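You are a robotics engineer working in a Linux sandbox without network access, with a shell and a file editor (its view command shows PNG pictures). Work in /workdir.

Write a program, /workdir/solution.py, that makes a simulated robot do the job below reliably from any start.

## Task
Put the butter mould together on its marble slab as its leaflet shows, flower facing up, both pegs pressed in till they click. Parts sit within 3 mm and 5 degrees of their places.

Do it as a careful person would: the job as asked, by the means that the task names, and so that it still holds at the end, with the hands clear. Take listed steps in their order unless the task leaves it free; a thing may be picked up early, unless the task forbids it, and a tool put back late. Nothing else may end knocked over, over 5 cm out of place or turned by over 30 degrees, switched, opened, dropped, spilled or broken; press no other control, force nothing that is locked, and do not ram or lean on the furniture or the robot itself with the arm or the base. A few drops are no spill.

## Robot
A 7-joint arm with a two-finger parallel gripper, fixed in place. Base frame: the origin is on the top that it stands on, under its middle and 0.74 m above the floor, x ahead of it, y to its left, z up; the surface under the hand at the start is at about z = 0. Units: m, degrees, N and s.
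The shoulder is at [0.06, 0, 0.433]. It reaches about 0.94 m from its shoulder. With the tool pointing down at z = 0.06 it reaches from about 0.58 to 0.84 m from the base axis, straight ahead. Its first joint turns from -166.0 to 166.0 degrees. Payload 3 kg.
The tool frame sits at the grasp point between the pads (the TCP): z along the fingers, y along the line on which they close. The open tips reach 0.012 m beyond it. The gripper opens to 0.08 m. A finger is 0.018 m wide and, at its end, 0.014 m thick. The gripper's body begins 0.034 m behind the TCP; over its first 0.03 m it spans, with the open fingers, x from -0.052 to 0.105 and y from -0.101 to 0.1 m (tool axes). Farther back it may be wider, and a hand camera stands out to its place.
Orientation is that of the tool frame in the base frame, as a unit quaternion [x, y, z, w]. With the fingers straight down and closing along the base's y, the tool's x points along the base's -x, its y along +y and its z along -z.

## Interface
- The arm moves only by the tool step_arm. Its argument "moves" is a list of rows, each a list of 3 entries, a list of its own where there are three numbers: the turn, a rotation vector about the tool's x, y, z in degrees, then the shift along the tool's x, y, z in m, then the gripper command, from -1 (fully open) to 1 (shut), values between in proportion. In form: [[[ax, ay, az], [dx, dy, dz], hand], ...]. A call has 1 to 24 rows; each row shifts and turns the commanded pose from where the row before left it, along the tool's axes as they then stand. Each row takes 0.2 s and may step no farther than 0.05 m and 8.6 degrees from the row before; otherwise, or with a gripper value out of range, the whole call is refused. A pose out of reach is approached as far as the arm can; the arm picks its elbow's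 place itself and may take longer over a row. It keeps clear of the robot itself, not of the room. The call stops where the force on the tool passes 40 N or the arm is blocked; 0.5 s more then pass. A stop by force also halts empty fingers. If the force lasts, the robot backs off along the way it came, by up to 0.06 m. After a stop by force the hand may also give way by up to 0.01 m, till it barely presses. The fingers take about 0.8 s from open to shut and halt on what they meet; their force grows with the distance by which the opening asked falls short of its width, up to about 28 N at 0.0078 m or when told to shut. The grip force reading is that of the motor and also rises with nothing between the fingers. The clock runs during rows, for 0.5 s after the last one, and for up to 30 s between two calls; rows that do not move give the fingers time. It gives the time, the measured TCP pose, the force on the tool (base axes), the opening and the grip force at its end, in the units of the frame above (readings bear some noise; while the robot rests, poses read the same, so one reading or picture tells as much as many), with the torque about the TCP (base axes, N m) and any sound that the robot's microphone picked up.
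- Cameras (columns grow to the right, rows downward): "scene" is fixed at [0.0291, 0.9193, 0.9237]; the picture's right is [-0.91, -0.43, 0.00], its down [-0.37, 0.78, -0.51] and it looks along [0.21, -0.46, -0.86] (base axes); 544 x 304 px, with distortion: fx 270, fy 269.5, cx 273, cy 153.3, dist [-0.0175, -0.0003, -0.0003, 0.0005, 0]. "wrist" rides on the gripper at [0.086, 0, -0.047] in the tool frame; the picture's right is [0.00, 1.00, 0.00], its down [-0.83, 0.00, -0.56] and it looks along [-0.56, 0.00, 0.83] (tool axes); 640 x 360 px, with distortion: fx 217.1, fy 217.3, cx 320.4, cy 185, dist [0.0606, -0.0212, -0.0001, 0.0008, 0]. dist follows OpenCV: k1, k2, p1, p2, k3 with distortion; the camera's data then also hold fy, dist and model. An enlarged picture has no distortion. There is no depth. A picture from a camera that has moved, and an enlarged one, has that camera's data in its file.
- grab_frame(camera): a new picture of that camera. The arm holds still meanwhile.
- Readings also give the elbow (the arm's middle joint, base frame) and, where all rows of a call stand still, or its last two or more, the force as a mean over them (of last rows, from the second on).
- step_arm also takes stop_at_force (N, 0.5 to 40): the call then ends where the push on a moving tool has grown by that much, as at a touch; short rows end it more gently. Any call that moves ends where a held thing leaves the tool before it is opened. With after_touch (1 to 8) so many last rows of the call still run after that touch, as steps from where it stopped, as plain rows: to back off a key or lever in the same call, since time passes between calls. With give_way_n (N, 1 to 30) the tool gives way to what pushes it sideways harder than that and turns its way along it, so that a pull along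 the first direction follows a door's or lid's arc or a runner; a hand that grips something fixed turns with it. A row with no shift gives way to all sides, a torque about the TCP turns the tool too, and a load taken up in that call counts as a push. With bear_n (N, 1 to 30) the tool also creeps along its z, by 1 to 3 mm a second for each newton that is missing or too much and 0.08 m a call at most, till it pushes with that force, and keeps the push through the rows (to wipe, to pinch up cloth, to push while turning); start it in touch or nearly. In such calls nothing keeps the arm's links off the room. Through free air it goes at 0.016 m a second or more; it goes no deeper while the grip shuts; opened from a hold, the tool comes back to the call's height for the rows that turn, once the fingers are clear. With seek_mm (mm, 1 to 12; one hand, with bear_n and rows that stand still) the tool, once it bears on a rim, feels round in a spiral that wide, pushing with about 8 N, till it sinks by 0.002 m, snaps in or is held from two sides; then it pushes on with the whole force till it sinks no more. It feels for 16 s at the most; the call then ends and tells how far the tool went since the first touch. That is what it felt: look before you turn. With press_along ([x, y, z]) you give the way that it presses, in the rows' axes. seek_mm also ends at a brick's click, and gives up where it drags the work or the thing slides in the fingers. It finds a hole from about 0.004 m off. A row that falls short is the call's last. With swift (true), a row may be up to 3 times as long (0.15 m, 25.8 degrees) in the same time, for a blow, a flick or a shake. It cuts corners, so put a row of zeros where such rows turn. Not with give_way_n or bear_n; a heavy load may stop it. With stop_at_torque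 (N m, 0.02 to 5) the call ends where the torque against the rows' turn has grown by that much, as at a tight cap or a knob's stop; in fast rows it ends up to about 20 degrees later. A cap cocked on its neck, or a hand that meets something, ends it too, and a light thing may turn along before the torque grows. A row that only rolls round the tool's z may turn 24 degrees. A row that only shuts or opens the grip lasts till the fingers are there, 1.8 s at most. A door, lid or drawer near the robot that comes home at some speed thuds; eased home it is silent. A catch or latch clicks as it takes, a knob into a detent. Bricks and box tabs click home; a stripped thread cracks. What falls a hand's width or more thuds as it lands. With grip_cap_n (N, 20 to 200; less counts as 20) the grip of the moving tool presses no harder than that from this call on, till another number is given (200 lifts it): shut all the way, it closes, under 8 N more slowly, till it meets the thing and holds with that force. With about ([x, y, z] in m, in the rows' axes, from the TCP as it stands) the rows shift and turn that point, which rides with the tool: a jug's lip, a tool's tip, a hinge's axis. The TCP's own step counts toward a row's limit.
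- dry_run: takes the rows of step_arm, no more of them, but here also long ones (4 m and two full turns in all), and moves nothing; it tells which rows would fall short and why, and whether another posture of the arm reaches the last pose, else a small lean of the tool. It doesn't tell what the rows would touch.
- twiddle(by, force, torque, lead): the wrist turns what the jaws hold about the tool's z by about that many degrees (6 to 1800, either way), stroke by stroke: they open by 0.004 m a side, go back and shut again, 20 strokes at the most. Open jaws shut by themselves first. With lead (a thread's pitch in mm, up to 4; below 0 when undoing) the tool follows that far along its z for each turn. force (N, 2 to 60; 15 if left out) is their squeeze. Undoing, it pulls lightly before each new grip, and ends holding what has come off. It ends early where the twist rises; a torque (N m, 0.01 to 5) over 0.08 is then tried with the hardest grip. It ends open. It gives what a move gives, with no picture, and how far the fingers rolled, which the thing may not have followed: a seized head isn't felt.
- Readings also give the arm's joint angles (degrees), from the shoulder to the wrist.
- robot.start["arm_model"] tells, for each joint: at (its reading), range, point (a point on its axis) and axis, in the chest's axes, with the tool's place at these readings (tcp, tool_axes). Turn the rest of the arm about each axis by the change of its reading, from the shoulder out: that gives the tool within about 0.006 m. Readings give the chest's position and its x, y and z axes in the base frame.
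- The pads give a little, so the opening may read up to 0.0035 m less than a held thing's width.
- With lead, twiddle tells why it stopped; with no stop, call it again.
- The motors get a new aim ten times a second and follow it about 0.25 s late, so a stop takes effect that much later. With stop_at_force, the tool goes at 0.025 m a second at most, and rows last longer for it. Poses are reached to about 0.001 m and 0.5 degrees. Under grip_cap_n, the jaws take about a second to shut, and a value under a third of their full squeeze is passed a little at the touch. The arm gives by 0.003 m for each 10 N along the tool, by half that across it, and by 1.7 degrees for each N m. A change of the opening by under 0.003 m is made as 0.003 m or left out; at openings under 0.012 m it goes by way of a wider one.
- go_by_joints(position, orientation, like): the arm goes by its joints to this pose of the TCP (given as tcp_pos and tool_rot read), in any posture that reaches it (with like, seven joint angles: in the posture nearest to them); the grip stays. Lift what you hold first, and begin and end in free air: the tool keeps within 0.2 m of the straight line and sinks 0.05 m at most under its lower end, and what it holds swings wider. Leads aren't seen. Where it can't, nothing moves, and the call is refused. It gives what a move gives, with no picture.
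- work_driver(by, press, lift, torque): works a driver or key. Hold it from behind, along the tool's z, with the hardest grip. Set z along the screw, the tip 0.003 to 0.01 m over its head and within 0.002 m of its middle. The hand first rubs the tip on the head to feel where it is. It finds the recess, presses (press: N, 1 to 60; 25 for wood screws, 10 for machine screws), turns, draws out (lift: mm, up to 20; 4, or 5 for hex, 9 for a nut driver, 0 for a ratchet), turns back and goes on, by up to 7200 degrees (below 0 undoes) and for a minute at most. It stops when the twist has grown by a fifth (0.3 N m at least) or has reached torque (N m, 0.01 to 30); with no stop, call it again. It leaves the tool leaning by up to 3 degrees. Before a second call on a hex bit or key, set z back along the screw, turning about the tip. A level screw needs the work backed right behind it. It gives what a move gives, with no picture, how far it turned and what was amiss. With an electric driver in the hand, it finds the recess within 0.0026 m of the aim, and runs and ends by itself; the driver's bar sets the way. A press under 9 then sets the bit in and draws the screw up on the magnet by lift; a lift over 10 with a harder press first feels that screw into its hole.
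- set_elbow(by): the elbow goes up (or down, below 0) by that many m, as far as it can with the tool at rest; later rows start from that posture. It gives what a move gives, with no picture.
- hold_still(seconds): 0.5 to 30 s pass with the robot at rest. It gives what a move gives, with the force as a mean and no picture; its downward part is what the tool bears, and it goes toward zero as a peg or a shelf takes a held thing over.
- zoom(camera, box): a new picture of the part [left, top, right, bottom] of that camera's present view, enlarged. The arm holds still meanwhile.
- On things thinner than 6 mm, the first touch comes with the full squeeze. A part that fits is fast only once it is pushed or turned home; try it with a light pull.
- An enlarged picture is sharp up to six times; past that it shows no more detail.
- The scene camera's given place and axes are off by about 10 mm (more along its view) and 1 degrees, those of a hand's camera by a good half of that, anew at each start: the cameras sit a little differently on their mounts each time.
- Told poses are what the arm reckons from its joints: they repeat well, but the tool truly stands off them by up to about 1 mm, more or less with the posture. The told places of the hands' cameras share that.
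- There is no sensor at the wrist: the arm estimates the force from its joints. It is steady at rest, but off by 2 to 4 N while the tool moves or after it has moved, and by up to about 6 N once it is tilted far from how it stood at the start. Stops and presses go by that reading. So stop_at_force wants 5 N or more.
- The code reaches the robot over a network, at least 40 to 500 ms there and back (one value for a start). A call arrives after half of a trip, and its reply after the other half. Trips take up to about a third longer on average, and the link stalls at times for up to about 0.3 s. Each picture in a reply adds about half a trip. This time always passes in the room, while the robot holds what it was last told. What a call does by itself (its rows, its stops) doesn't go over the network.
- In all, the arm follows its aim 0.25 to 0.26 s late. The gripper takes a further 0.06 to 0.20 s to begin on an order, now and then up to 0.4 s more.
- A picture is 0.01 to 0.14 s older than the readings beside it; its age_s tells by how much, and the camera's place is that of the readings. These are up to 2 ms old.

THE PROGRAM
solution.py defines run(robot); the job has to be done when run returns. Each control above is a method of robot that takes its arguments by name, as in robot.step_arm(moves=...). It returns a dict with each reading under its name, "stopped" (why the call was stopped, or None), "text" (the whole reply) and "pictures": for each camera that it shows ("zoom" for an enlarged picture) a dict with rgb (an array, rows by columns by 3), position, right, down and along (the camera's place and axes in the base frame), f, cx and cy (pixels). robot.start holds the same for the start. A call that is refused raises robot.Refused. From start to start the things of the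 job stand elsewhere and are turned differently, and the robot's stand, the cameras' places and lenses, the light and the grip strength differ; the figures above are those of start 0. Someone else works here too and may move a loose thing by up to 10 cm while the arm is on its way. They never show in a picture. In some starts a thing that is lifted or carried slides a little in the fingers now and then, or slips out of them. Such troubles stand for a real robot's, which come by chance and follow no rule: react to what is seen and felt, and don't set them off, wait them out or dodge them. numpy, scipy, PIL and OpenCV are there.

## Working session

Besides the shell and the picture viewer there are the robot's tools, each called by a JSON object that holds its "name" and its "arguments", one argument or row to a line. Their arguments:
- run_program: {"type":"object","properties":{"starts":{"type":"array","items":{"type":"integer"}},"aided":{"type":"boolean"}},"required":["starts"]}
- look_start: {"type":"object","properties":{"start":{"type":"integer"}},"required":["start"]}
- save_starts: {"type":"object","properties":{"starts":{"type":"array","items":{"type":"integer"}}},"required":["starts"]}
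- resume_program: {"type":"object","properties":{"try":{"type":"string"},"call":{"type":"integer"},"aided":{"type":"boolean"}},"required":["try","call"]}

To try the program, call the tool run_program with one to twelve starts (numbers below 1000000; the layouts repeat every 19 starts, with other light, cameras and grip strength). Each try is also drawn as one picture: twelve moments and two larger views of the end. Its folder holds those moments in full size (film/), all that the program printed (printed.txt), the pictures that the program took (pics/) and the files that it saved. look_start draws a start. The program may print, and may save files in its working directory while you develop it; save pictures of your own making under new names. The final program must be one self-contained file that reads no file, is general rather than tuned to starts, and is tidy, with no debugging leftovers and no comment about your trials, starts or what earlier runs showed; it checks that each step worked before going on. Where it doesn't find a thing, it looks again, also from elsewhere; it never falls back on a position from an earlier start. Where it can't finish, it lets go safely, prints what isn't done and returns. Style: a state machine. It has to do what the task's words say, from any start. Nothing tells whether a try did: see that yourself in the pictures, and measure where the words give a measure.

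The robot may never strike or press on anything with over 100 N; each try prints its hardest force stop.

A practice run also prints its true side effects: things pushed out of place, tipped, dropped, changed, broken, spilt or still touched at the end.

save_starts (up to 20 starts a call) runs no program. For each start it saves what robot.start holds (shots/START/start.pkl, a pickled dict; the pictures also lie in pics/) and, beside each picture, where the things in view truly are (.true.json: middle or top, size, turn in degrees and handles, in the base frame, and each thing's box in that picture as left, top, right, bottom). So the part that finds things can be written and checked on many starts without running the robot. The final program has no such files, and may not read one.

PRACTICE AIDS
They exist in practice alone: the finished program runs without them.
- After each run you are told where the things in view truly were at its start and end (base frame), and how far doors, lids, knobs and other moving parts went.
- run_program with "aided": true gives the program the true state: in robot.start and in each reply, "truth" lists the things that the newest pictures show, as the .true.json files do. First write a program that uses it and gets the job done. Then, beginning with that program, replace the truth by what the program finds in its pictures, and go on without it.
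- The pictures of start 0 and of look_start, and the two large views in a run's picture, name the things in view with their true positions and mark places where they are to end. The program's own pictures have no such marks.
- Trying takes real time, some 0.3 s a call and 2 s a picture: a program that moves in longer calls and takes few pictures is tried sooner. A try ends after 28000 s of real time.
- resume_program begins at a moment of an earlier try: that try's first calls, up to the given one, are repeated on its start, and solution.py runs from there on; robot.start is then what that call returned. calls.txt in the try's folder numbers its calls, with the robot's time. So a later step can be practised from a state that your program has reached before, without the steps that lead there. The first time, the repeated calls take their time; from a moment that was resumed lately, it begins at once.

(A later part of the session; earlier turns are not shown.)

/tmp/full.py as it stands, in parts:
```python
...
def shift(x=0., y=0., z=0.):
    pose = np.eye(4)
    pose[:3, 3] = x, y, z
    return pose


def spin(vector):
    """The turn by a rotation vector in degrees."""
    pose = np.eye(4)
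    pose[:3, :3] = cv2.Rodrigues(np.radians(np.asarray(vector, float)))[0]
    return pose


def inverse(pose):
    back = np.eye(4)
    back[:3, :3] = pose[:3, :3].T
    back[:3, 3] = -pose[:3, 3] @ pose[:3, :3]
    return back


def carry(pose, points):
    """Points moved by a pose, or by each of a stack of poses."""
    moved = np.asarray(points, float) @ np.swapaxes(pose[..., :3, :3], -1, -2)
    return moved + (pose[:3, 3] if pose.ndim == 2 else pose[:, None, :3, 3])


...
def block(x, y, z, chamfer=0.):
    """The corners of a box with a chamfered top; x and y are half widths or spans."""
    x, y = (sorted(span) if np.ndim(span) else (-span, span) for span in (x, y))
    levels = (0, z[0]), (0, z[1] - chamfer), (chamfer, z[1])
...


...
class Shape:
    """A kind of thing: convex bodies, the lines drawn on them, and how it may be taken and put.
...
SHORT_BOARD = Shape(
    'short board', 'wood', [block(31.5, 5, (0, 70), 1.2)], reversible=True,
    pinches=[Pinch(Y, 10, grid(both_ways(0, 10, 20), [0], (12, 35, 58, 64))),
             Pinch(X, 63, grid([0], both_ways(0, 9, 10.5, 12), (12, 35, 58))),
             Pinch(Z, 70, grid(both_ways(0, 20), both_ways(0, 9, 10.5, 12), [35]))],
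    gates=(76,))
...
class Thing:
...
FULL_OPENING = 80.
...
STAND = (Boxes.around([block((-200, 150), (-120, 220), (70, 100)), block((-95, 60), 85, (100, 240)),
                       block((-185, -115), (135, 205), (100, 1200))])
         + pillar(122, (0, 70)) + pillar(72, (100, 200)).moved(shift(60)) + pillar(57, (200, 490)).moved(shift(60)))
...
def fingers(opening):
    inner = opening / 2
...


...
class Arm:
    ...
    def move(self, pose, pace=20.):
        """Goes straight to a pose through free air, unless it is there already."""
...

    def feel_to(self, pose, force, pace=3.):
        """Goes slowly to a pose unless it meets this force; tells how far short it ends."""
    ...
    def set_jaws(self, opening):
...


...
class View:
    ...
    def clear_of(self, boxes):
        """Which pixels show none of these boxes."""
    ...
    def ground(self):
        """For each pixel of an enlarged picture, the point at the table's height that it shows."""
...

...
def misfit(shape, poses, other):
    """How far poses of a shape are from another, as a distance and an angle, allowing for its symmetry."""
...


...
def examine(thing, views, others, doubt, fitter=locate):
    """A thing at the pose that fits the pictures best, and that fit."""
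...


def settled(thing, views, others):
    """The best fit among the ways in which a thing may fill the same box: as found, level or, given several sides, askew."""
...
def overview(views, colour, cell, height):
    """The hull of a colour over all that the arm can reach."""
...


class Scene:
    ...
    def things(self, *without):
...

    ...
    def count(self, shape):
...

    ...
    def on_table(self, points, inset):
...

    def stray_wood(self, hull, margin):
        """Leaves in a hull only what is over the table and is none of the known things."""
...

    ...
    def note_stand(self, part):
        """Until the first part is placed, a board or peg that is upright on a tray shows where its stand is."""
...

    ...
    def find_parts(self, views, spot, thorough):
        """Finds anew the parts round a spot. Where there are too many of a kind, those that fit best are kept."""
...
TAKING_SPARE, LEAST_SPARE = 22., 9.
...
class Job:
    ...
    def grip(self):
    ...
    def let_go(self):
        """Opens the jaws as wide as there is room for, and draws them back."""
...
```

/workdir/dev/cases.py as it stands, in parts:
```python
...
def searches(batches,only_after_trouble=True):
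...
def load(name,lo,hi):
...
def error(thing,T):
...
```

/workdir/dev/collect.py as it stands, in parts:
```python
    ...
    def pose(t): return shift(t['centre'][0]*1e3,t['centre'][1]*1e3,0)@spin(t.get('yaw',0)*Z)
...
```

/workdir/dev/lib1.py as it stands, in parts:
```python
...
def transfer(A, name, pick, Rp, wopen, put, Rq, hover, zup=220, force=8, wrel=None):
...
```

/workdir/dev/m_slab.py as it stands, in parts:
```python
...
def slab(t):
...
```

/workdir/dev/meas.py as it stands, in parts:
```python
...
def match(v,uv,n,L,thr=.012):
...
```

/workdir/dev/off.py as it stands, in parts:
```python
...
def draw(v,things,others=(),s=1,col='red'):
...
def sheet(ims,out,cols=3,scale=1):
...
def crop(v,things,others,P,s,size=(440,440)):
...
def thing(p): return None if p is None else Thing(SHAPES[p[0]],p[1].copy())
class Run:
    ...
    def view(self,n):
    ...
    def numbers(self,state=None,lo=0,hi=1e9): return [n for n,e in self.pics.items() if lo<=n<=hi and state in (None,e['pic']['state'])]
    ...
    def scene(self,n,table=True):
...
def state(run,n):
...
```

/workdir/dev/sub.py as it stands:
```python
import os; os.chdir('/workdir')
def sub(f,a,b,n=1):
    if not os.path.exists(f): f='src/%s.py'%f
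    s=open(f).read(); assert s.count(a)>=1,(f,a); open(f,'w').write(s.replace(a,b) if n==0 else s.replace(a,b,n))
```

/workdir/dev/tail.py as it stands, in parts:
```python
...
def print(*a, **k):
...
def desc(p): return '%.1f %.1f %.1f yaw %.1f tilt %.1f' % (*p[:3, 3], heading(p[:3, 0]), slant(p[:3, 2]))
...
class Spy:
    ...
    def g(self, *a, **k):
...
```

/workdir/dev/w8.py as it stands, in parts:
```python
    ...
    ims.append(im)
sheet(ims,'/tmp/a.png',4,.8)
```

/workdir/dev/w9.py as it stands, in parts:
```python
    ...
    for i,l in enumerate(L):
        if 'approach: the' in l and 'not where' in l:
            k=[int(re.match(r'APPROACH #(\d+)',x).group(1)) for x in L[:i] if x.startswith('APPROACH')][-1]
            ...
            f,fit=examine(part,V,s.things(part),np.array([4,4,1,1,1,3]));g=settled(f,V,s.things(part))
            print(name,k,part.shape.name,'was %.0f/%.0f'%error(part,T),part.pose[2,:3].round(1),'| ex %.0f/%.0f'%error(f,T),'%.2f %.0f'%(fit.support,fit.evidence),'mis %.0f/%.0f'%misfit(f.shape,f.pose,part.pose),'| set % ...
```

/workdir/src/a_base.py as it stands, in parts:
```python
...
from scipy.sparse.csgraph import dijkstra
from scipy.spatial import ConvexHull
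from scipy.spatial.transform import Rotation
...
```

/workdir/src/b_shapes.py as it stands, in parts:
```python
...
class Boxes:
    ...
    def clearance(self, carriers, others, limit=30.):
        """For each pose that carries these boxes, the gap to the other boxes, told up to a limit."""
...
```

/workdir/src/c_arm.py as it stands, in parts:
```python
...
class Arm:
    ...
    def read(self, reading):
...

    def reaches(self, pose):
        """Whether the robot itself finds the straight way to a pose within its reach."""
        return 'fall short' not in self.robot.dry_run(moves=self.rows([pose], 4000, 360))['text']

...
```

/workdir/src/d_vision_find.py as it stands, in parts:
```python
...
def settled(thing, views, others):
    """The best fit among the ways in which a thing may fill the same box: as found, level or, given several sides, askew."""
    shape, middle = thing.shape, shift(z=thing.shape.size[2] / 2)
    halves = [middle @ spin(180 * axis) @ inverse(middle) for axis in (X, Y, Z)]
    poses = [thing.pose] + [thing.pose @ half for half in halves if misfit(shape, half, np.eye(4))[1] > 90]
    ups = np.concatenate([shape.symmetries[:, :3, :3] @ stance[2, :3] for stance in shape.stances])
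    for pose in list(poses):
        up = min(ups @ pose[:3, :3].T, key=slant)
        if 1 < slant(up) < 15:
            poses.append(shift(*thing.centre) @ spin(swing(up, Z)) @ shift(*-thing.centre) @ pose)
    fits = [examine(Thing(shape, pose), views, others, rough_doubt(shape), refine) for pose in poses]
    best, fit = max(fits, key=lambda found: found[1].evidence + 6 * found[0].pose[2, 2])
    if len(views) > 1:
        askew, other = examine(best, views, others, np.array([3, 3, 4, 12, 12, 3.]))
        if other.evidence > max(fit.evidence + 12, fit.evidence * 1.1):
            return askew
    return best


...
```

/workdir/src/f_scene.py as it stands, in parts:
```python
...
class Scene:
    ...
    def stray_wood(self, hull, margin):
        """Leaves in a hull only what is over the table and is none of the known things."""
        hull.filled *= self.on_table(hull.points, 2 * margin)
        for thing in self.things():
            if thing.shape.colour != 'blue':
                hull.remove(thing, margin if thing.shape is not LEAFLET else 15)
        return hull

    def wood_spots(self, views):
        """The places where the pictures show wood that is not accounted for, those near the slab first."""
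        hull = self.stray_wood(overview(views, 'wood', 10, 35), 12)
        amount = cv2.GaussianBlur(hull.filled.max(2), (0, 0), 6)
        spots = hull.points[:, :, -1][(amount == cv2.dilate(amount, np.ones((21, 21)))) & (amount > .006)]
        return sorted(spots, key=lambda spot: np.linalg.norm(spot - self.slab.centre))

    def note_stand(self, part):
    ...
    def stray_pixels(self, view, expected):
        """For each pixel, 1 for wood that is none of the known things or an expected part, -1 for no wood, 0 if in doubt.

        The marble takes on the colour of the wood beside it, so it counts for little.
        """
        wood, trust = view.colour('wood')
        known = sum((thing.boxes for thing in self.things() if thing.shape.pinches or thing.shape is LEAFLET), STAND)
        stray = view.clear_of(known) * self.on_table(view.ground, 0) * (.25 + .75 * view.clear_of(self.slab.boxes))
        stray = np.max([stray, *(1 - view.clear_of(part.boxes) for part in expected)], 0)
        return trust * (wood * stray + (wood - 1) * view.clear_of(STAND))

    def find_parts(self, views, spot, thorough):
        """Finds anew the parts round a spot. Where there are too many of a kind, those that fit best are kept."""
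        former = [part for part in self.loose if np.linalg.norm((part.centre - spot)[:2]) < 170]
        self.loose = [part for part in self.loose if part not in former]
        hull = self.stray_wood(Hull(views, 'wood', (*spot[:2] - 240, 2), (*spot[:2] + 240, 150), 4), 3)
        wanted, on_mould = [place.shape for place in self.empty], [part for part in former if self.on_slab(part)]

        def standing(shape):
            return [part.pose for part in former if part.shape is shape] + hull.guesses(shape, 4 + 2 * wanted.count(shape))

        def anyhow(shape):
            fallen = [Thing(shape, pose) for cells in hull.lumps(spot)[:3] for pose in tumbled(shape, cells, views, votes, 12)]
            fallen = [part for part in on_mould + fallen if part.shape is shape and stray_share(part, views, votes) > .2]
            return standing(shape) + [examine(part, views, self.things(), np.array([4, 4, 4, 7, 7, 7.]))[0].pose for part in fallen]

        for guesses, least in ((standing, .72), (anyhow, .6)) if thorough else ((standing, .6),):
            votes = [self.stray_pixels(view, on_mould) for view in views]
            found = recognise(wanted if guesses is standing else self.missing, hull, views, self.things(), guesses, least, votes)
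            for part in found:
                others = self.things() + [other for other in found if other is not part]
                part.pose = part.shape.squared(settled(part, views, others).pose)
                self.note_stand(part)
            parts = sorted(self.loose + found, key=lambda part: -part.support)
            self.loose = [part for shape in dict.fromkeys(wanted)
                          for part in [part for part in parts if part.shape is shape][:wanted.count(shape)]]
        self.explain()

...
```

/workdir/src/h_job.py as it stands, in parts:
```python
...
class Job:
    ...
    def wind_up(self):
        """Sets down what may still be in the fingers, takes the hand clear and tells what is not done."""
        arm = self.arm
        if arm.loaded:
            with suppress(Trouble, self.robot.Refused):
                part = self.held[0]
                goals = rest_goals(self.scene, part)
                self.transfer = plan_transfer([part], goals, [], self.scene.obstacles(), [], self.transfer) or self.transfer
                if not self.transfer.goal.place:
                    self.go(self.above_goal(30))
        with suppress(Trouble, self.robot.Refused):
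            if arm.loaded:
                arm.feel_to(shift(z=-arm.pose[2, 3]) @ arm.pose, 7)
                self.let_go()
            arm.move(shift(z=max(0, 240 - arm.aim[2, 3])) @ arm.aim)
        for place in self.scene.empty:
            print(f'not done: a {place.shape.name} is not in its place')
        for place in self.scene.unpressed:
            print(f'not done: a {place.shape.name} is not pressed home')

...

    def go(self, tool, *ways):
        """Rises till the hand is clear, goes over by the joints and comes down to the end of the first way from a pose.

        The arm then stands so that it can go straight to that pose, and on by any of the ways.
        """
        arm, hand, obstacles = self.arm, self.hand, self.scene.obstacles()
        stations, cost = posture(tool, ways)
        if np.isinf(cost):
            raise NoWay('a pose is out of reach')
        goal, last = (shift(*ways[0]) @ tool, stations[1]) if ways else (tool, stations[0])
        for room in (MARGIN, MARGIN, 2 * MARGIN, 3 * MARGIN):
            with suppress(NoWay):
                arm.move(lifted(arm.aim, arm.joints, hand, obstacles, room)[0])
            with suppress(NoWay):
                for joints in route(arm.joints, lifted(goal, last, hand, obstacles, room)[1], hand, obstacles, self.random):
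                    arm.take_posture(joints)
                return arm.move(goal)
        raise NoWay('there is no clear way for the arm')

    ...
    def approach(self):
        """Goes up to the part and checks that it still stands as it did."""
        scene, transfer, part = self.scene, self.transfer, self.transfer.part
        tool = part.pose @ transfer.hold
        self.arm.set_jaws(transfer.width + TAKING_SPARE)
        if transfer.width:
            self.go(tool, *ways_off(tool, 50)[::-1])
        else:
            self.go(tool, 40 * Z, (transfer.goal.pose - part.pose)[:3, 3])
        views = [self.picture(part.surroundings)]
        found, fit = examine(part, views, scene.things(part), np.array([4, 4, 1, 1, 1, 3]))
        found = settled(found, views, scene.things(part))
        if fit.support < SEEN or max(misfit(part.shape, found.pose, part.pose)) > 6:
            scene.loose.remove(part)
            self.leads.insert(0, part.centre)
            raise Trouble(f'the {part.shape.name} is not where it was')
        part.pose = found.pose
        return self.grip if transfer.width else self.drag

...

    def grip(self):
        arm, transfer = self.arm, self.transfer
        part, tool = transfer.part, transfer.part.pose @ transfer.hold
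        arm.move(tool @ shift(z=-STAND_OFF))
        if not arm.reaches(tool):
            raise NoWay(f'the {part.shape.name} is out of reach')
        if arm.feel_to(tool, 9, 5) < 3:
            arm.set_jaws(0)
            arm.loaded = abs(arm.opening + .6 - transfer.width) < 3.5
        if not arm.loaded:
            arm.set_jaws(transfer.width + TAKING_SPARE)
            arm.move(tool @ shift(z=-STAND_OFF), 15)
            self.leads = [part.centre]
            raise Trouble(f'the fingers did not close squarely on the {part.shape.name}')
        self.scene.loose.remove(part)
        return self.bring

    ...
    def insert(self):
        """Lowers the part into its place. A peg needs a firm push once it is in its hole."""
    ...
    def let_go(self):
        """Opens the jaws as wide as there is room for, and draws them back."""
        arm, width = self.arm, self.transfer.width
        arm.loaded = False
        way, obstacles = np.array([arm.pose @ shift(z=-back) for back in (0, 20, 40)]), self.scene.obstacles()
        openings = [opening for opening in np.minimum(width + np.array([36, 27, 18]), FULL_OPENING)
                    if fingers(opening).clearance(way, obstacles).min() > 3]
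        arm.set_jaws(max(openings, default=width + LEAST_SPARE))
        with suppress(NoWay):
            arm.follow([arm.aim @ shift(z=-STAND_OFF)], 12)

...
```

```bash
cd /workdir/dev; cat > w10.py <<'E'
from cases import *
ims=[]
for a in sys.argv[1:]:
    name,k=a.split(':');name=name.replace('_','_start');k=int(k);R=Run(name);j=state(name,k);R.eye.mount,R.eye.cast=j.eye.mount,j.eye.cast;s=j.scene
    for t in s.loose+s.fixtures+s.places+[s.slab]: vars(t).setdefault('slack',False)
    n=R.numbers('approach',k)[0];V=[R.view(n)];part=j.transfer.part
    f,fit=examine(part,V,s.things(part),np.array([4,4,1,1,1,3]));g=settled(f,V,s.things(part))
    ims+=[draw(V[0],[f],s.things(part)),draw(V[0],[g],s.things(part))]
    print(a,desc(f.pose),'|',desc(g.pose))
sheet(ims,'/tmp/a.png',4,.75)
E
OMP_NUM_THREADS=1 python w10.py 034_85:142 026_53:97 026_53:106 028_65:103 034_83:86 034_83:97; grep -A14 "not where" ../runs/034_start85/log.txt | cut -c1-120
```

```text
034_85:142 494.3 80.6 7.6 yaw 49.7 tilt 0.2 | 494.0 80.6 84.5 yaw -130.3 tilt 179.6
026_53:97 501.4 83.9 8.0 yaw 34.9 tilt 0.5 | 500.6 84.1 8.0 yaw -145.1 tilt 0.2
026_53:106 501.0 84.6 7.7 yaw 35.0 tilt 0.1 | 500.8 84.5 84.9 yaw -145.0 tilt 179.6
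028_65:103 341.7 646.2 7.9 yaw 87.3 tilt 0.3 | 342.0 646.2 7.8 yaw -92.7 tilt 0.5
034_83:86 340.9 484.8 10.8 yaw -94.5 tilt 27.6 | 340.9 483.2 10.4 yaw 85.4 tilt 27.5
034_83:97 342.3 486.1 12.9 yaw 86.4 tilt 28.5 | 341.9 484.0 11.5 yaw -94.5 tilt 27.8
   !! approach: the long board is not where it was
CHOOSE #146 t=392 real=1614
SEARCH #146 t=392 real=1615
      long board 494.6 80.4 8.0 yaw 49.7 tilt 0.2 [err [-0.5 -1.5  0. ] -0 truetilt 0]
      short board 413.0 77.4 8.4 yaw 49.7 tilt 0.3 [err [-0.9 -0.5  0.4] -0 truetilt 0]
      short board 484.2 161.1 8.1 yaw 49.6 tilt 0.2 [err [-0.7 -0.8  0.1] -0 truetilt 0]
      yoke 75.7 -318.5 6.7 yaw 134.7 tilt 1.1 [err [-2.1 -0.4 -1.3] -0 truetilt 0]
      yoke 40.7 -353.5 7.1 yaw 134.7 tilt 0.4 [err [-1.3  0.4 -0.9] -0 truetilt 0]
      peg 104.0 -417.1 7.6 yaw -0.3 tilt 0.2 [err [-1.9 -0.2  0.1] 0 truetilt 0]
      peg 139.5 -381.5 6.9 yaw 0.6 tilt 0.4 [err [-1.4  0.1 -0.6] 0 truetilt 0]
      plunger 230.3 -322.9 7.8 yaw 44.4 tilt 0.3 [err [-1.9 -0.8 -0.2] -1 truetilt 0]
   (search took 18 s cpu)
CHOOSE #152 t=404 real=1688
   plan long board cost 2.5 hold [-15.   0.  66.] tilt 10 w 12 drop 0.0 seat q [ 13.  32.  -4. 140. -16.  17. -24.] [  -
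APPROACH #152 t=404 real=1690
```

View /tmp/a.png

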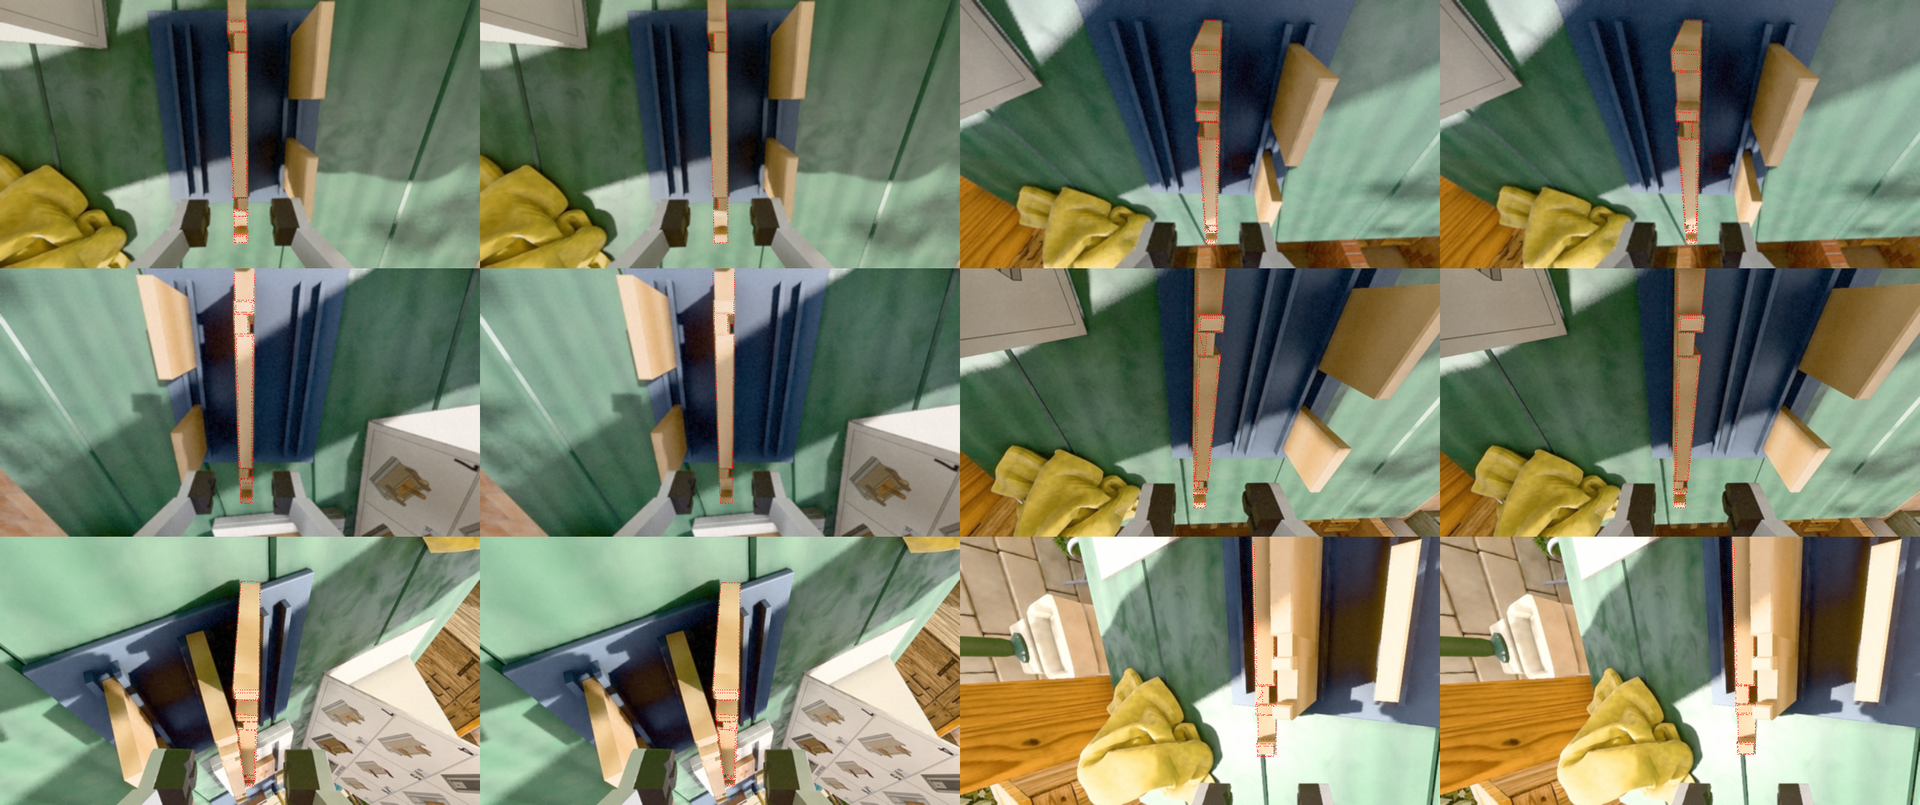

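```bash
cd /workdir; cat > /tmp/q.py <<'E'
import re,glob,collections
C=collections.Counter()
for d in sorted(sum((glob.glob('/workdir/runs/%s_*'%b) for b in ('024','025','026','028','034')),[])):
    st=None;seen=set()
    for l in open(d+'/log.txt'):
        m=re.match(r'([A-Z_]+) #(\d+)',l)
        if m: st=m.group(1);n=m.group(2)
        m=re.match(r'\s+long board (.*) \[err \[(.*)\] (-?\d+) truetilt (\d+)',l)
        if m and m.group(1) not in seen:
            seen.add(m.group(1));bad=abs(int(m.group(3)))>90
            if int(m.group(4))<60:
                C[st,bad]+=1
                if bad: print(d[-11:],st,n,l.strip()[:100])
print(C)
E
python /tmp/q.py
```

```text
028_start65 SEARCH 97 long board 341.1 646.5 8.0 yaw 87.3 tilt 0.5 [err [-0.6  0.5 -0. ] -180 truetilt 0]
034_start83 SEARCH 90 long board 341.3 487.0 12.9 yaw 85.9 tilt 28.8 [err [-1.4  1.   2.1] 180 truetilt 28]
Counter({('SEARCH', False): 153, ('APPROACH', False): 134, ('SEARCH', True): 2})
```

```bash
cd /workdir; cat > /tmp/e5.py <<'E'
import sys;sys.path.insert(0,'/workdir/dev')
from sub import sub
sub('d_vision_find','''    halves = [middle @ spin(180 * axis) @ inverse(middle) for axis in (X, Y, Z)]
    poses = [thing.pose] + [thing.pose @ half for half in halves if misfit(shape, half, np.eye(4))[1] > 90]
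''','''    flips = [middle @ spin(turn) @ inverse(middle) for turn in (180 * X, 180 * Y, 180 * Z, 90 * Y)]
    poses = [thing.pose] + [thing.pose @ flip for flip in flips if misfit(shape, flip, np.eye(4))[1] > 45
                            and np.allclose(np.abs(flip[:3, :3]) @ shape.size, shape.size, atol=8)]
''')
sub('f_scene','''        """Leaves in a hull only what is over the table and is none of the known things."""
        hull.filled *= self.on_table(hull.points, 2 * margin)
''','''        """Leaves in a hull only what is over the open table and is none of the known things."""
        beside_stand = np.abs(hull.points - STAND.poses[0, :3, 3]) > STAND.halves[0] + margin
        hull.filled *= self.on_table(hull.points, 2 * margin) & beside_stand[..., :2].any(-1)
''')
sub('f_scene','''        """The places where the pictures show wood that is not accounted for, those near the slab first."""
        hull = self.stray_wood(overview(views, 'wood', 10, 35), 12)
        amount = cv2.GaussianBlur(hull.filled.max(2), (0, 0), 6)
        spots = hull.points[:, :, -1][(amount == cv2.dilate(amount, np.ones((21, 21)))) & (amount > .006)]
        return sorted(spots, key=lambda spot: np.linalg.norm(spot - self.slab.centre))
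''','''        """The places where the pictures show wood that is not accounted for: first those in the open and near the slab."""
        wood, spots = self.stray_wood(overview(views, 'wood', 10, 35), 12).filled.max(2), []
        open_table = KDTree(self.unknown.poses[:, :2, 3]).query(self.ground[..., :2])[0] > 45
        for region in (open_table, ~open_table):
            amount = cv2.GaussianBlur(wood * region, (0, 0), 6)
            peaks = self.ground[(amount == cv2.dilate(amount, np.ones((21, 21)))) & (amount > .006)]
            spots += sorted(peaks, key=lambda spot: np.linalg.norm(spot - self.slab.centre))
        return spots
''')
sub('a_base','from scipy.spatial import ConvexHull','from scipy.spatial import ConvexHull, KDTree')
sub('f_scene','''        The marble takes on the colour of the wood beside it, so it counts for little.
''','''        The marble takes on the colour of the wood beside it, so it counts for little, as do the unknown things.
''')
sub('f_scene','view.clear_of(self.slab.boxes))','view.clear_of(self.slab.boxes + self.unknown))')
sub('f_scene','''                self.note_stand(part)
''','''                part.pose[2, 3] -= min(0, carry(part.pose, part.shape.corners)[:, 2].min())
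                self.note_stand(part)
''')
sub('c_arm','''    def reaches(self''','''    def ease_to(self, pose, slack, pace):
        """Feels its way to a pose, and on once more after a stop, as the force readings drift; tells if it got there."""
        if self.feel_to(pose, 9, pace) < slack or not self.stopped:
            return True
        self.aim = self.pose
        return self.feel_to(pose, 9, pace) < slack or not self.stopped

    def reaches(self''')
sub('h_job','''        if arm.feel_to(tool, 9, 5) < 3:
''','''        opening = arm.opening
        if arm.ease_to(tool, 3, 5):
''')
sub('h_job','''            arm.set_jaws(transfer.width + TAKING_SPARE)
            arm.move(tool''','''            arm.set_jaws(opening)
            arm.move(tool''')
sub('h_job','''        self.arm.set_jaws(transfer.width + TAKING_SPARE)
''','''        self.open_jaws(tool, (TAKING_SPARE, 15), part)
''')
sub('h_job','''        """Opens the jaws as wide as there is room for, and draws them back."""
        arm, width = self.arm, self.transfer.width
        arm.loaded = False
        way, obstacles = np.array([arm.pose @ shift(z=-back) for back in (0, 20, 40)]), self.scene.obstacles()
        openings = [opening for opening in np.minimum(width + np.array([36, 27, 18]), FULL_OPENING)
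                    if fingers(opening).clearance(way, obstacles).min() > 3]
        arm.set_jaws(max(openings, default=width + LEAST_SPARE))
''','''        arm = self.arm
        arm.loaded = False
        self.open_jaws(arm.pose, (36, 27, 18))
''')
sub('h_job','''    def go(self, tool''','''    def open_jaws(self, tool, spares, part=None):
        """Opens the jaws by the most of these spares for which there is room as they come to a part or leave it."""
        way, obstacles = np.array([tool @ shift(z=-back) for back in (0, 20, 40)]), self.scene.obstacles(part)
        openings = np.minimum(self.transfer.width + np.array([*spares, LEAST_SPARE]), FULL_OPENING)
        gaps = np.array([fingers(opening).clearance(way, obstacles).min() for opening in openings])
        self.arm.set_jaws(openings[np.argmax(gaps > min(3, gaps[-1] - .5))])

    def go(self, tool''')
E
python /tmp/e5.py; grep -n "def let_go" -A10 src/h_job.py; grep -n "def insert" -A24 src/h_job.py
```

```text
390:    def let_go(self):
391-        arm = self.arm
392-        arm.loaded = False
393-        self.open_jaws(arm.pose, (36, 27, 18))
394-        with suppress(NoWay):
395-            arm.follow([arm.aim @ shift(z=-STAND_OFF)], 12)
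396-
397-    def put_down(self):
398-        """Sets the part on the table, to be taken anew."""
399-        self.arm.feel_to(self.above_goal(-10), 7)
400-        self.scene.loose += self.held
369:    def insert(self):
370-        """Lowers the part into its place. A peg needs a firm push once it is in its hole."""
371-        arm, goal = self.arm, self.transfer.goal
372-        if goal.place.shape is PEG:
373-            entered = arm.feel_to(self.above_goal(goal.hover - 25), 8) < 4 and arm.feel_to(self.above_goal(-2), 30) < 20
374-        else:
375-            beyond, slack = (0, 1) if goal.drop else (1.5, 4)
376-            end = self.above_goal(-beyond)
377-            entered = arm.feel_to(end, 9) < slack or not arm.stopped
378-            if not entered:
379-                arm.aim = arm.pose
380-                entered = arm.feel_to(shift(z=end[2, 3] - arm.pose[2, 3]) @ arm.pose, 9) < slack or not arm.stopped
381-        if entered:
382-            return self.release
383-        arm.follow([self.above_goal(goal.hover)], 10)
384-        self.tries = (self.tries + 1) % len(NUDGES)
385-        if self.tries:
386-            return self.align
387-        self.setbacks += 1
388-        raise Stuck(f'the {goal.place.shape.name} does not go into its place')
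389-
390-    def let_go(self):
391-        arm = self.arm
392-        arm.loaded = False
393-        self.open_jaws(arm.pose, (36, 27, 18))
```

```bash
cd /workdir; cat > /tmp/e6.py <<'E'
import sys;sys.path.insert(0,'/workdir/dev')
from sub import sub
s=open('/workdir/src/c_arm.py').read();a=s.index('    def ease_to');b=s.index('    def reaches');open('/workdir/src/c_arm.py','w').write(s[:a]+s[b:])
sub('h_job','''        if arm.ease_to(tool, 3, 5):
''','''        if any(arm.feel_to(tool, 9, 5) < 3 for _ in range(2)):
''')
sub('h_job','''        self.arm.set_jaws(openings[np.argmax(gaps > min(3, gaps[-1] - .5))])''','''        self.arm.set_jaws(max(openings[gaps > np.clip(gaps[-1] - .5, .5, 3)], default=openings[-1]))''')
sub('h_job','''    def grip(self):
''','''    def grip(self):
        """Takes the part. The force readings drift as the arm moves, so a first stop on the way does not count."""
''')
sub('h_job','''    def let_go(self):
''','''    def let_go(self):
        """Opens the jaws and draws them back."""
''')
E
python /tmp/e6.py; cd dev; export OMP_NUM_THREADS=1; (timeout 570 python z9.py 0 034 > /tmp/o0 2>&1 &) ; sleep 3; timeout 570 python z9.py 1 034 > /tmp/o1 2>&1; sleep 2; cat /tmp/o0 /tmp/o1 | grep -E '!!|MISSED|Error' | cut -c1-200; cat /tmp/o0 /tmp/o1 | wc -l
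```

```text
034 78 94 22s long  0/0(0.86) long  1/0(0.79) short 1/0(0.80) short 2/90(0.79)!! 
034 83 101 84s long  3/1(0.72) long  4/6(0.65)!! short 3/2(0.67) short 3/2(0.65) 
034 83 377 11s peg 5/0(0.84)!! plung 4/0(0.80)!! 
034 83 412 2s peg 5/1(0.76)!! 
034 83 426 2s peg 4/1(0.86)!! 
034 85 146 16s long  2/0(0.80) short 1/0(0.75) short 4/90(0.72)!! 
034 76 192 18s yoke 7/88(0.69)!! peg 1/1(0.82) peg 1/0(0.81) plung 1/0(0.80) 
034 78 314 19s short 6/87(0.65)!! 
034 81 107 83s long  2/0(0.94) long  2/0(0.79) short 4/89(0.82)!! short 4/90(0.66)!! 
034 81 183 25s long  3/0(0.93) short 3/2(0.73) short 5/90(0.72)!! 
034 83 90 50s long  3/1(0.74) long  4/3(0.63)!! short 5/0(0.64)!! short 4/1(0.60)!! 
034 83 302 25s yoke 3/1(0.92) peg 5/1(0.71)!! peg 113/14(0.69)!! plung 3/0(0.84) MISSED [('xwood peg', 0, 60)] pe:27+0.29
034 83 383 5s peg 5/0(0.80)!! plung 2/0(0.83) 
034 83 420 2s peg 4/0(0.80)!! 
034 83 432 3s peg 5/0(0.82)!! 
50
```

```bash
cd /workdir/dev; cat > w11.py <<'E'
from cases import *
import full
ims=[]
_s,_e=full.settled,full.examine
def examine(t,v,o,d,f=locate):
    r=_e(t,v,o,d,f)
    if sys._getframe(1).f_code.co_name=='settled' and t.shape.name==SH: print('     %.0f/%.0f'%error(r[0],T),r[0].pose[2,:3].round(2),'%.2f %.0f'%(r[1].support,r[1].evidence),'low %.1f'%carry(r[0].pose,t.shape.corners)[:,2].min())
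    return r
def settled(t,v,o):
    if t.shape.name==SH: print('   from %.0f/%.0f'%error(t,T),t.pose[2,:3].round(2))
    r=_s(t,v,o)
    if t.shape.name==SH and error(r,T)[1]>8: ims.extend(crop(x,[r],o,r.centre,3,(400,400)) for x in v[:3])
    return r
full.settled,full.examine=settled,examine
for a in sys.argv[2:]:
    SH=sys.argv[1].replace('_',' ');n,k=a.split(':');n=n.replace('_','_start');c=[c for c in searches([n[:3]]) if c[0]==n and c[1]==int(k)][0]
    j,V,spot,T=load(*c);s=j.scene;print(a);s.find_parts(V,spot,True)
if ims: sheet(ims,'/tmp/a.png',3 if len(ims)<7 else 6,1 if len(ims)<7 else .8)
E
OMP_NUM_THREADS=1 python w11.py short_board 034_78:94 034_85:146 034_78:314 034_81:183
```

```text
034_78:94
   from 1/0 [-0. -0.  1.]
     1/0 [-0. -0.  1.] 0.73 67 low 7.1
     2/90 [-1. -0. -0.] 0.72 54 low 12.1
     1/0 [-0. -0.  1.] 0.74 67 low 7.1
   from 1/0 [ 0. -0.  1.]
     1/0 [-0. -0.  1.] 0.65 42 low 6.9
     2/90 [-1.   -0.01 -0.  ] 0.72 49 low 11.6
     3/90 [-1.   -0.    0.01] 0.73 50 low 11.8
034_85:146
   from 1/0 [-0.  0.  1.]
     1/0 [-0.  0.  1.] 0.75 70 low 8.3
     2/90 [-1.   -0.01  0.01] 0.75 58 low 13.2
     1/0 [-0.  0.  1.] 0.76 71 low 8.3
   from 1/0 [-0. -0.  1.]
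     1/0 [-0.  0.  1.] 0.67 50 low 8.0
     4/90 [-1.    0.   -0.01] 0.76 59 low 13.1
     4/90 [-1.    0.   -0.01] 0.76 58 low 13.5
034_78:314
   from 6/87 [-0.05  0.02  1.  ]
     6/87 [-0.06  0.02  1.  ] 0.64 51 low 0.7
     7/3 [-1.    0.01 -0.05] 0.67 44 low 6.0
     6/89 [-0.01  0.02  1.  ] 0.61 43 low 2.0
     6/0 [-1.    0.01  0.01] 0.69 49 low 6.2
     6/86 [-0.06  0.02  1.  ] 0.64 52 low 0.6
034_81:183
   from 2/0 [-0.   -0.01  1.  ]
     2/1 [-0.   -0.01  1.  ] 0.60 38 low 7.0
     4/90 [-1.    0.01 -0.01] 0.63 35 low 11.3
     3/2 [0.   0.04 1.  ] 0.67 58 low 8.5
   from 4/1 [0.01 0.01 1.  ]
     3/1 [0.01 0.   1.  ] 0.69 61 low 8.3
     5/90 [-1.    0.02  0.01] 0.84 74 low 13.5
     5/90 [-1.    0.02  0.  ] 0.85 75 low 14.0
```

View /tmp/a.png

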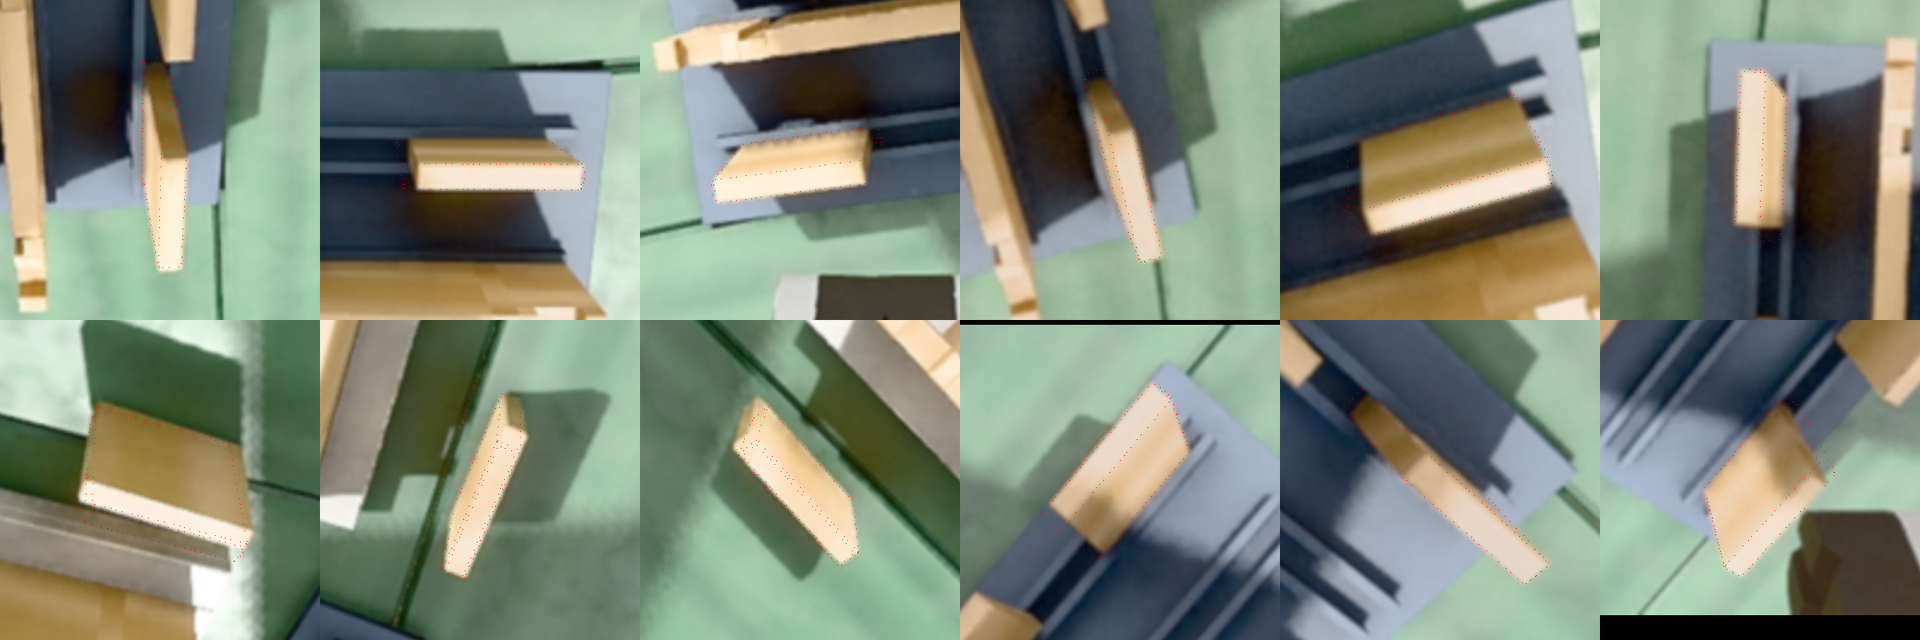

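```bash
cd /workdir/dev; cat > w12.py <<'E'
from cases import *
import full
BARE=Shape('bare','wood',[block(31.5,5,(0,70))],reversible=True,pinches=SHORT_BOARD.pinches)
k=int(sys.argv[1]);Q=shift(z=35)@spin(90*Y)@shift(z=-35)
cs=searches(['024','025','026','028','034'])+searches(['034'],False)
for c in cs[k::2]:
    if c[0] in ('024_start5','024_start18') or (c[0]=='024_start13' and c[1]>80): continue
    s=state(c[0],c[2]).scene
    for t in s.loose+s.fixtures+s.places+[s.slab]: vars(t).setdefault('slack',False)
    old=[p.pose for p in state(c[0],c[1]).scene.loose]
    P=[p for p in s.loose if p.shape is SHORT_BOARD and not any(np.allclose(p.pose,o) for o in old)]
    if not P: continue
    r=load(*c)
    if not r: continue
    j,V,spot,T=r;out=[]
    for p in P:
        if error(p,T)[0]>15: continue
        F=[examine(Thing(BARE,q),V,s.things(p),np.array([3,3,3,2,2,2.])) for q in (p.pose,p.pose@Q)]
        out.append('[%s] '%('up' if abs(p.pose[2,2])>.9 else 'lie')+' '.join('%.0f/%.0f:%.2f %.0f'%(*error(Thing(SHORT_BOARD,f.pose),T),g.support,g.evidence) for f,g in F))
    print(c[0][:3],c[0][9:],c[1],' || '.join(out),flush=True)
E
export OMP_NUM_THREADS=1; (timeout 570 python w12.py 0 > /tmp/o0 2>&1 &) ; sleep 3; timeout 570 python w12.py 1 > /tmp/o1 2>&1; sleep 8; cat /tmp/o0 /tmp/o1 | sort | cut -c1-130
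```

```text
024 0 153 [lie] 1/2:0.97 94 4/2:0.76 58 || [up] 1/0:0.94 67 4/90:0.81 64
024 4 103 [up] 1/0:0.78 53 3/90:0.72 51 || [up] 2/0:0.91 73 5/90:0.77 63
024 4 181 [up] 2/0:0.92 66 6/90:0.78 65
024 8 75 [up] 2/0:0.86 52 5/90:0.82 63 || [up] 2/0:0.94 63 3/90:0.81 60
025 15 111 [up] 3/1:0.95 69 3/90:0.80 61 || [up] 3/0:0.75 39 3/90:0.70 41
025 15 124 [up] 2/0:0.90 57 3/89:0.73 48 || [up] 2/0:0.95 70 3/90:0.80 63
025 22 93 [up] 2/0:0.94 61 3/90:0.91 77 || [up] 2/1:0.94 63 3/90:0.81 58
025 37 94 [up] 3/1:0.85 63 7/89:0.88 77 || [up] 3/1:0.85 64 6/90:0.83 68
025 9 88 [up] 2/0:0.91 64 5/89:0.76 52 || [up] 2/0:0.88 63 3/90:0.79 64
026 39 120 [up] 3/0:0.86 56 3/90:0.81 69 || [up] 2/0:0.93 65 5/90:0.79 65
026 39 154 [up] 2/0:0.89 57 5/90:0.80 65 || [up] 2/0:0.91 62 3/90:0.73 53
026 51 112 [up] 2/0:0.86 53 3/90:0.80 61 || [up] 2/0:0.88 50 2/90:0.81 59
026 53 100 [up] 2/0:0.86 57 3/90:0.79 60 || [up] 1/2:0.92 66 4/89:0.78 57
026 53 109 [up] 2/0:0.87 58 3/90:0.79 58 || [up] 2/1:0.93 64 4/89:0.82 67
026 56 165 [up] 3/1:0.87 58 2/89:0.76 57 || [up] 3/0:0.86 55 5/90:0.80 59
028 39 206 [up] 2/0:0.85 57 5/90:0.77 58
028 39 227 
028 39 278 
028 65 106 [up] 1/0:0.86 61 4/90:0.79 67 || [up] 1/0:0.94 70 4/90:0.78 67
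028 65 145 [up] 2/0:0.84 50 4/90:0.82 58 || [up] 2/1:0.86 52 4/90:0.77 49
028 65 97 [up] 2/0:0.82 58 4/90:0.63 37 || [up] 1/0:0.95 73 4/90:0.79 60
028 74 182 [lie] 2/1:0.91 86 3/0:0.67 43
028 74 234 [lie] 2/0:0.81 73 6/1:0.65 39
028 74 250 [lie] 2/0:0.77 69 3/1:0.63 40
028 74 94 [up] 2/0:0.90 59 5/90:0.81 60 || [up] 2/1:0.79 50 3/90:0.75 54
034 76 35 [up] 1/0:0.78 53 4/90:0.71 54 || [up] 1/0:0.91 63 4/90:0.72 49
034 77 267 [lie] 2/0:0.84 80 6/2:0.57 24
034 77 36 [up] 2/0:0.89 59 4/90:0.74 47 || [up] 2/0:0.78 48 4/90:0.69 43
034 77 96 [up] 2/1:0.89 58 4/90:0.74 47 || [up] 2/1:0.79 47 4/90:0.70 43
034 78 180 [up] 9/86:0.71 46 1/1:0.89 82
034 78 190 [up] 6/89:0.73 49 2/0:0.90 79
034 78 228 [up] 6/89:0.85 55 2/0:0.93 70
034 78 239 [up] 6/88:0.75 48 2/0:0.91 78
034 78 253 [up] 6/89:0.83 67 2/0:0.86 75
034 78 268 [up] 5/89:0.81 59 2/0:0.89 78
034 78 284 [up] 5/88:0.74 54 1/0:0.83 77
034 78 299 [up] 5/89:0.85 63 2/0:0.93 82
034 78 314 [up] 4/86:0.72 51 1/1:0.89 82
034 78 323 [lie] 2/0:0.95 72 5/89:0.80 48
034 78 329 [lie] 2/0:0.90 80 4/88:0.75 51
034 78 335 [lie] 2/0:0.90 87 5/88:0.72 51
034 78 341 [lie] 2/0:0.89 76 5/89:0.78 56
034 78 37 [up] 2/0:0.88 66 4/90:0.80 68 || [up] 2/0:0.92 66 3/90:0.81 65
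034 78 94 [up] 2/0:0.80 48 3/89:0.77 60 || [up] 3/0:0.89 58 3/90:0.74 54
034 79 36 [up] 1/0:0.88 64 3/89:0.83 69 || [up] 2/0:0.94 69 5/90:0.82 61
034 80 28 [up] 2/0:0.86 58 4/90:0.78 59 || [up] 1/1:0.87 61 4/90:0.77 57
034 81 107 [up] 2/0:0.92 60 5/90:0.86 66
034 81 134 [up] 3/0:0.96 83 5/90:0.85 76
034 81 177 [up] 3/0:0.90 63 5/90:0.77 62 || [up] 2/0:0.85 54 4/90:0.73 54
034 81 183 [up] 3/2:0.72 47 6/90:0.72 55 || [up] 3/0:0.88 58 5/89:0.83 69
034 81 189 [up] 3/0:0.92 70 5/90:0.81 61 || [up] 2/0:0.77 47 5/90:0.75 55
034 81 195 [up] 3/0:0.90 70 5/90:0.79 63 || [up] 2/0:0.77 52 4/90:0.69 50
034 81 34 [up] 2/0:0.93 66 4/90:0.79 67 || [up] 2/0:0.90 63 5/90:0.80 64
034 83 101 [up] 2/2:0.76 54 6/90:0.77 61 || [up] 2/2:0.87 68 5/89:0.73 51
034 83 34 [up] 4/1:0.74 49 7/90:0.60 29 || [up] 3/3:0.84 67 6/89:0.71 53
034 83 80 [up] 4/2:0.73 55 5/90:0.65 42 || [up] 2/3:0.77 58 5/90:0.70 49
034 83 90 [up] 4/0:0.73 51 9/90:0.57 25 || [up] 5/6:0.66 36 9/90:0.59 27
034 85 106 [up] 1/0:0.89 51 3/89:0.77 46
034 85 146 [up] 1/0:0.90 59 3/90:0.84 75 || [up] 2/0:0.90 58 5/90:0.80 65
034 85 206 [up] 2/0:0.94 65 3/90:0.80 64
034 85 36 [up] 2/0:0.90 66 3/90:0.78 58 || [up] 2/0:0.87 62 3/90:0.75 54
034 86 116 [up] 2/0:0.95 65 5/90:0.87 56 || [up] 1/1:0.92 64 2/90:0.78 53
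034 86 122 [up] 2/1:0.91 61 3/90:0.82 66 || [up] 2/1:0.93 73 5/90:0.78 63
034 86 128 [up] 3/1:0.92 70 4/89:0.78 64 || [up] 3/0:0.86 56 3/90:0.69 45
034 86 134 [up] 3/0:0.90 72 4/89:0.74 61 || [up] 2/0:0.84 59 3/89:0.69 49
034 86 140 [up] 2/0:0.88 63 3/89:0.70 50 || [up] 3/0:0.92 65 3/89:0.74 54
034 86 146 [up] 3/0:0.90 70 4/89:0.72 53 || [up] 2/0:0.86 62 4/90:0.63 36
034 86 36 [up] 2/1:0.83 52 3/90:0.74 55 || [up] 2/0:0.86 58 5/90:0.73 56
034 89 136 [up] 2/0:0.91 72 3/89:0.79 70 || [up] 2/0:0.89 69 4/89:0.78 68
034 89 31 [up] 1/0:0.89 58 4/89:0.79 57 || [up] 2/1:0.93 60 4/90:0.84 65
034 91 38 [up] 1/1:0.90 57 4/90:0.82 57 || [up] 2/0:0.71 37 3/90:0.69 41
```

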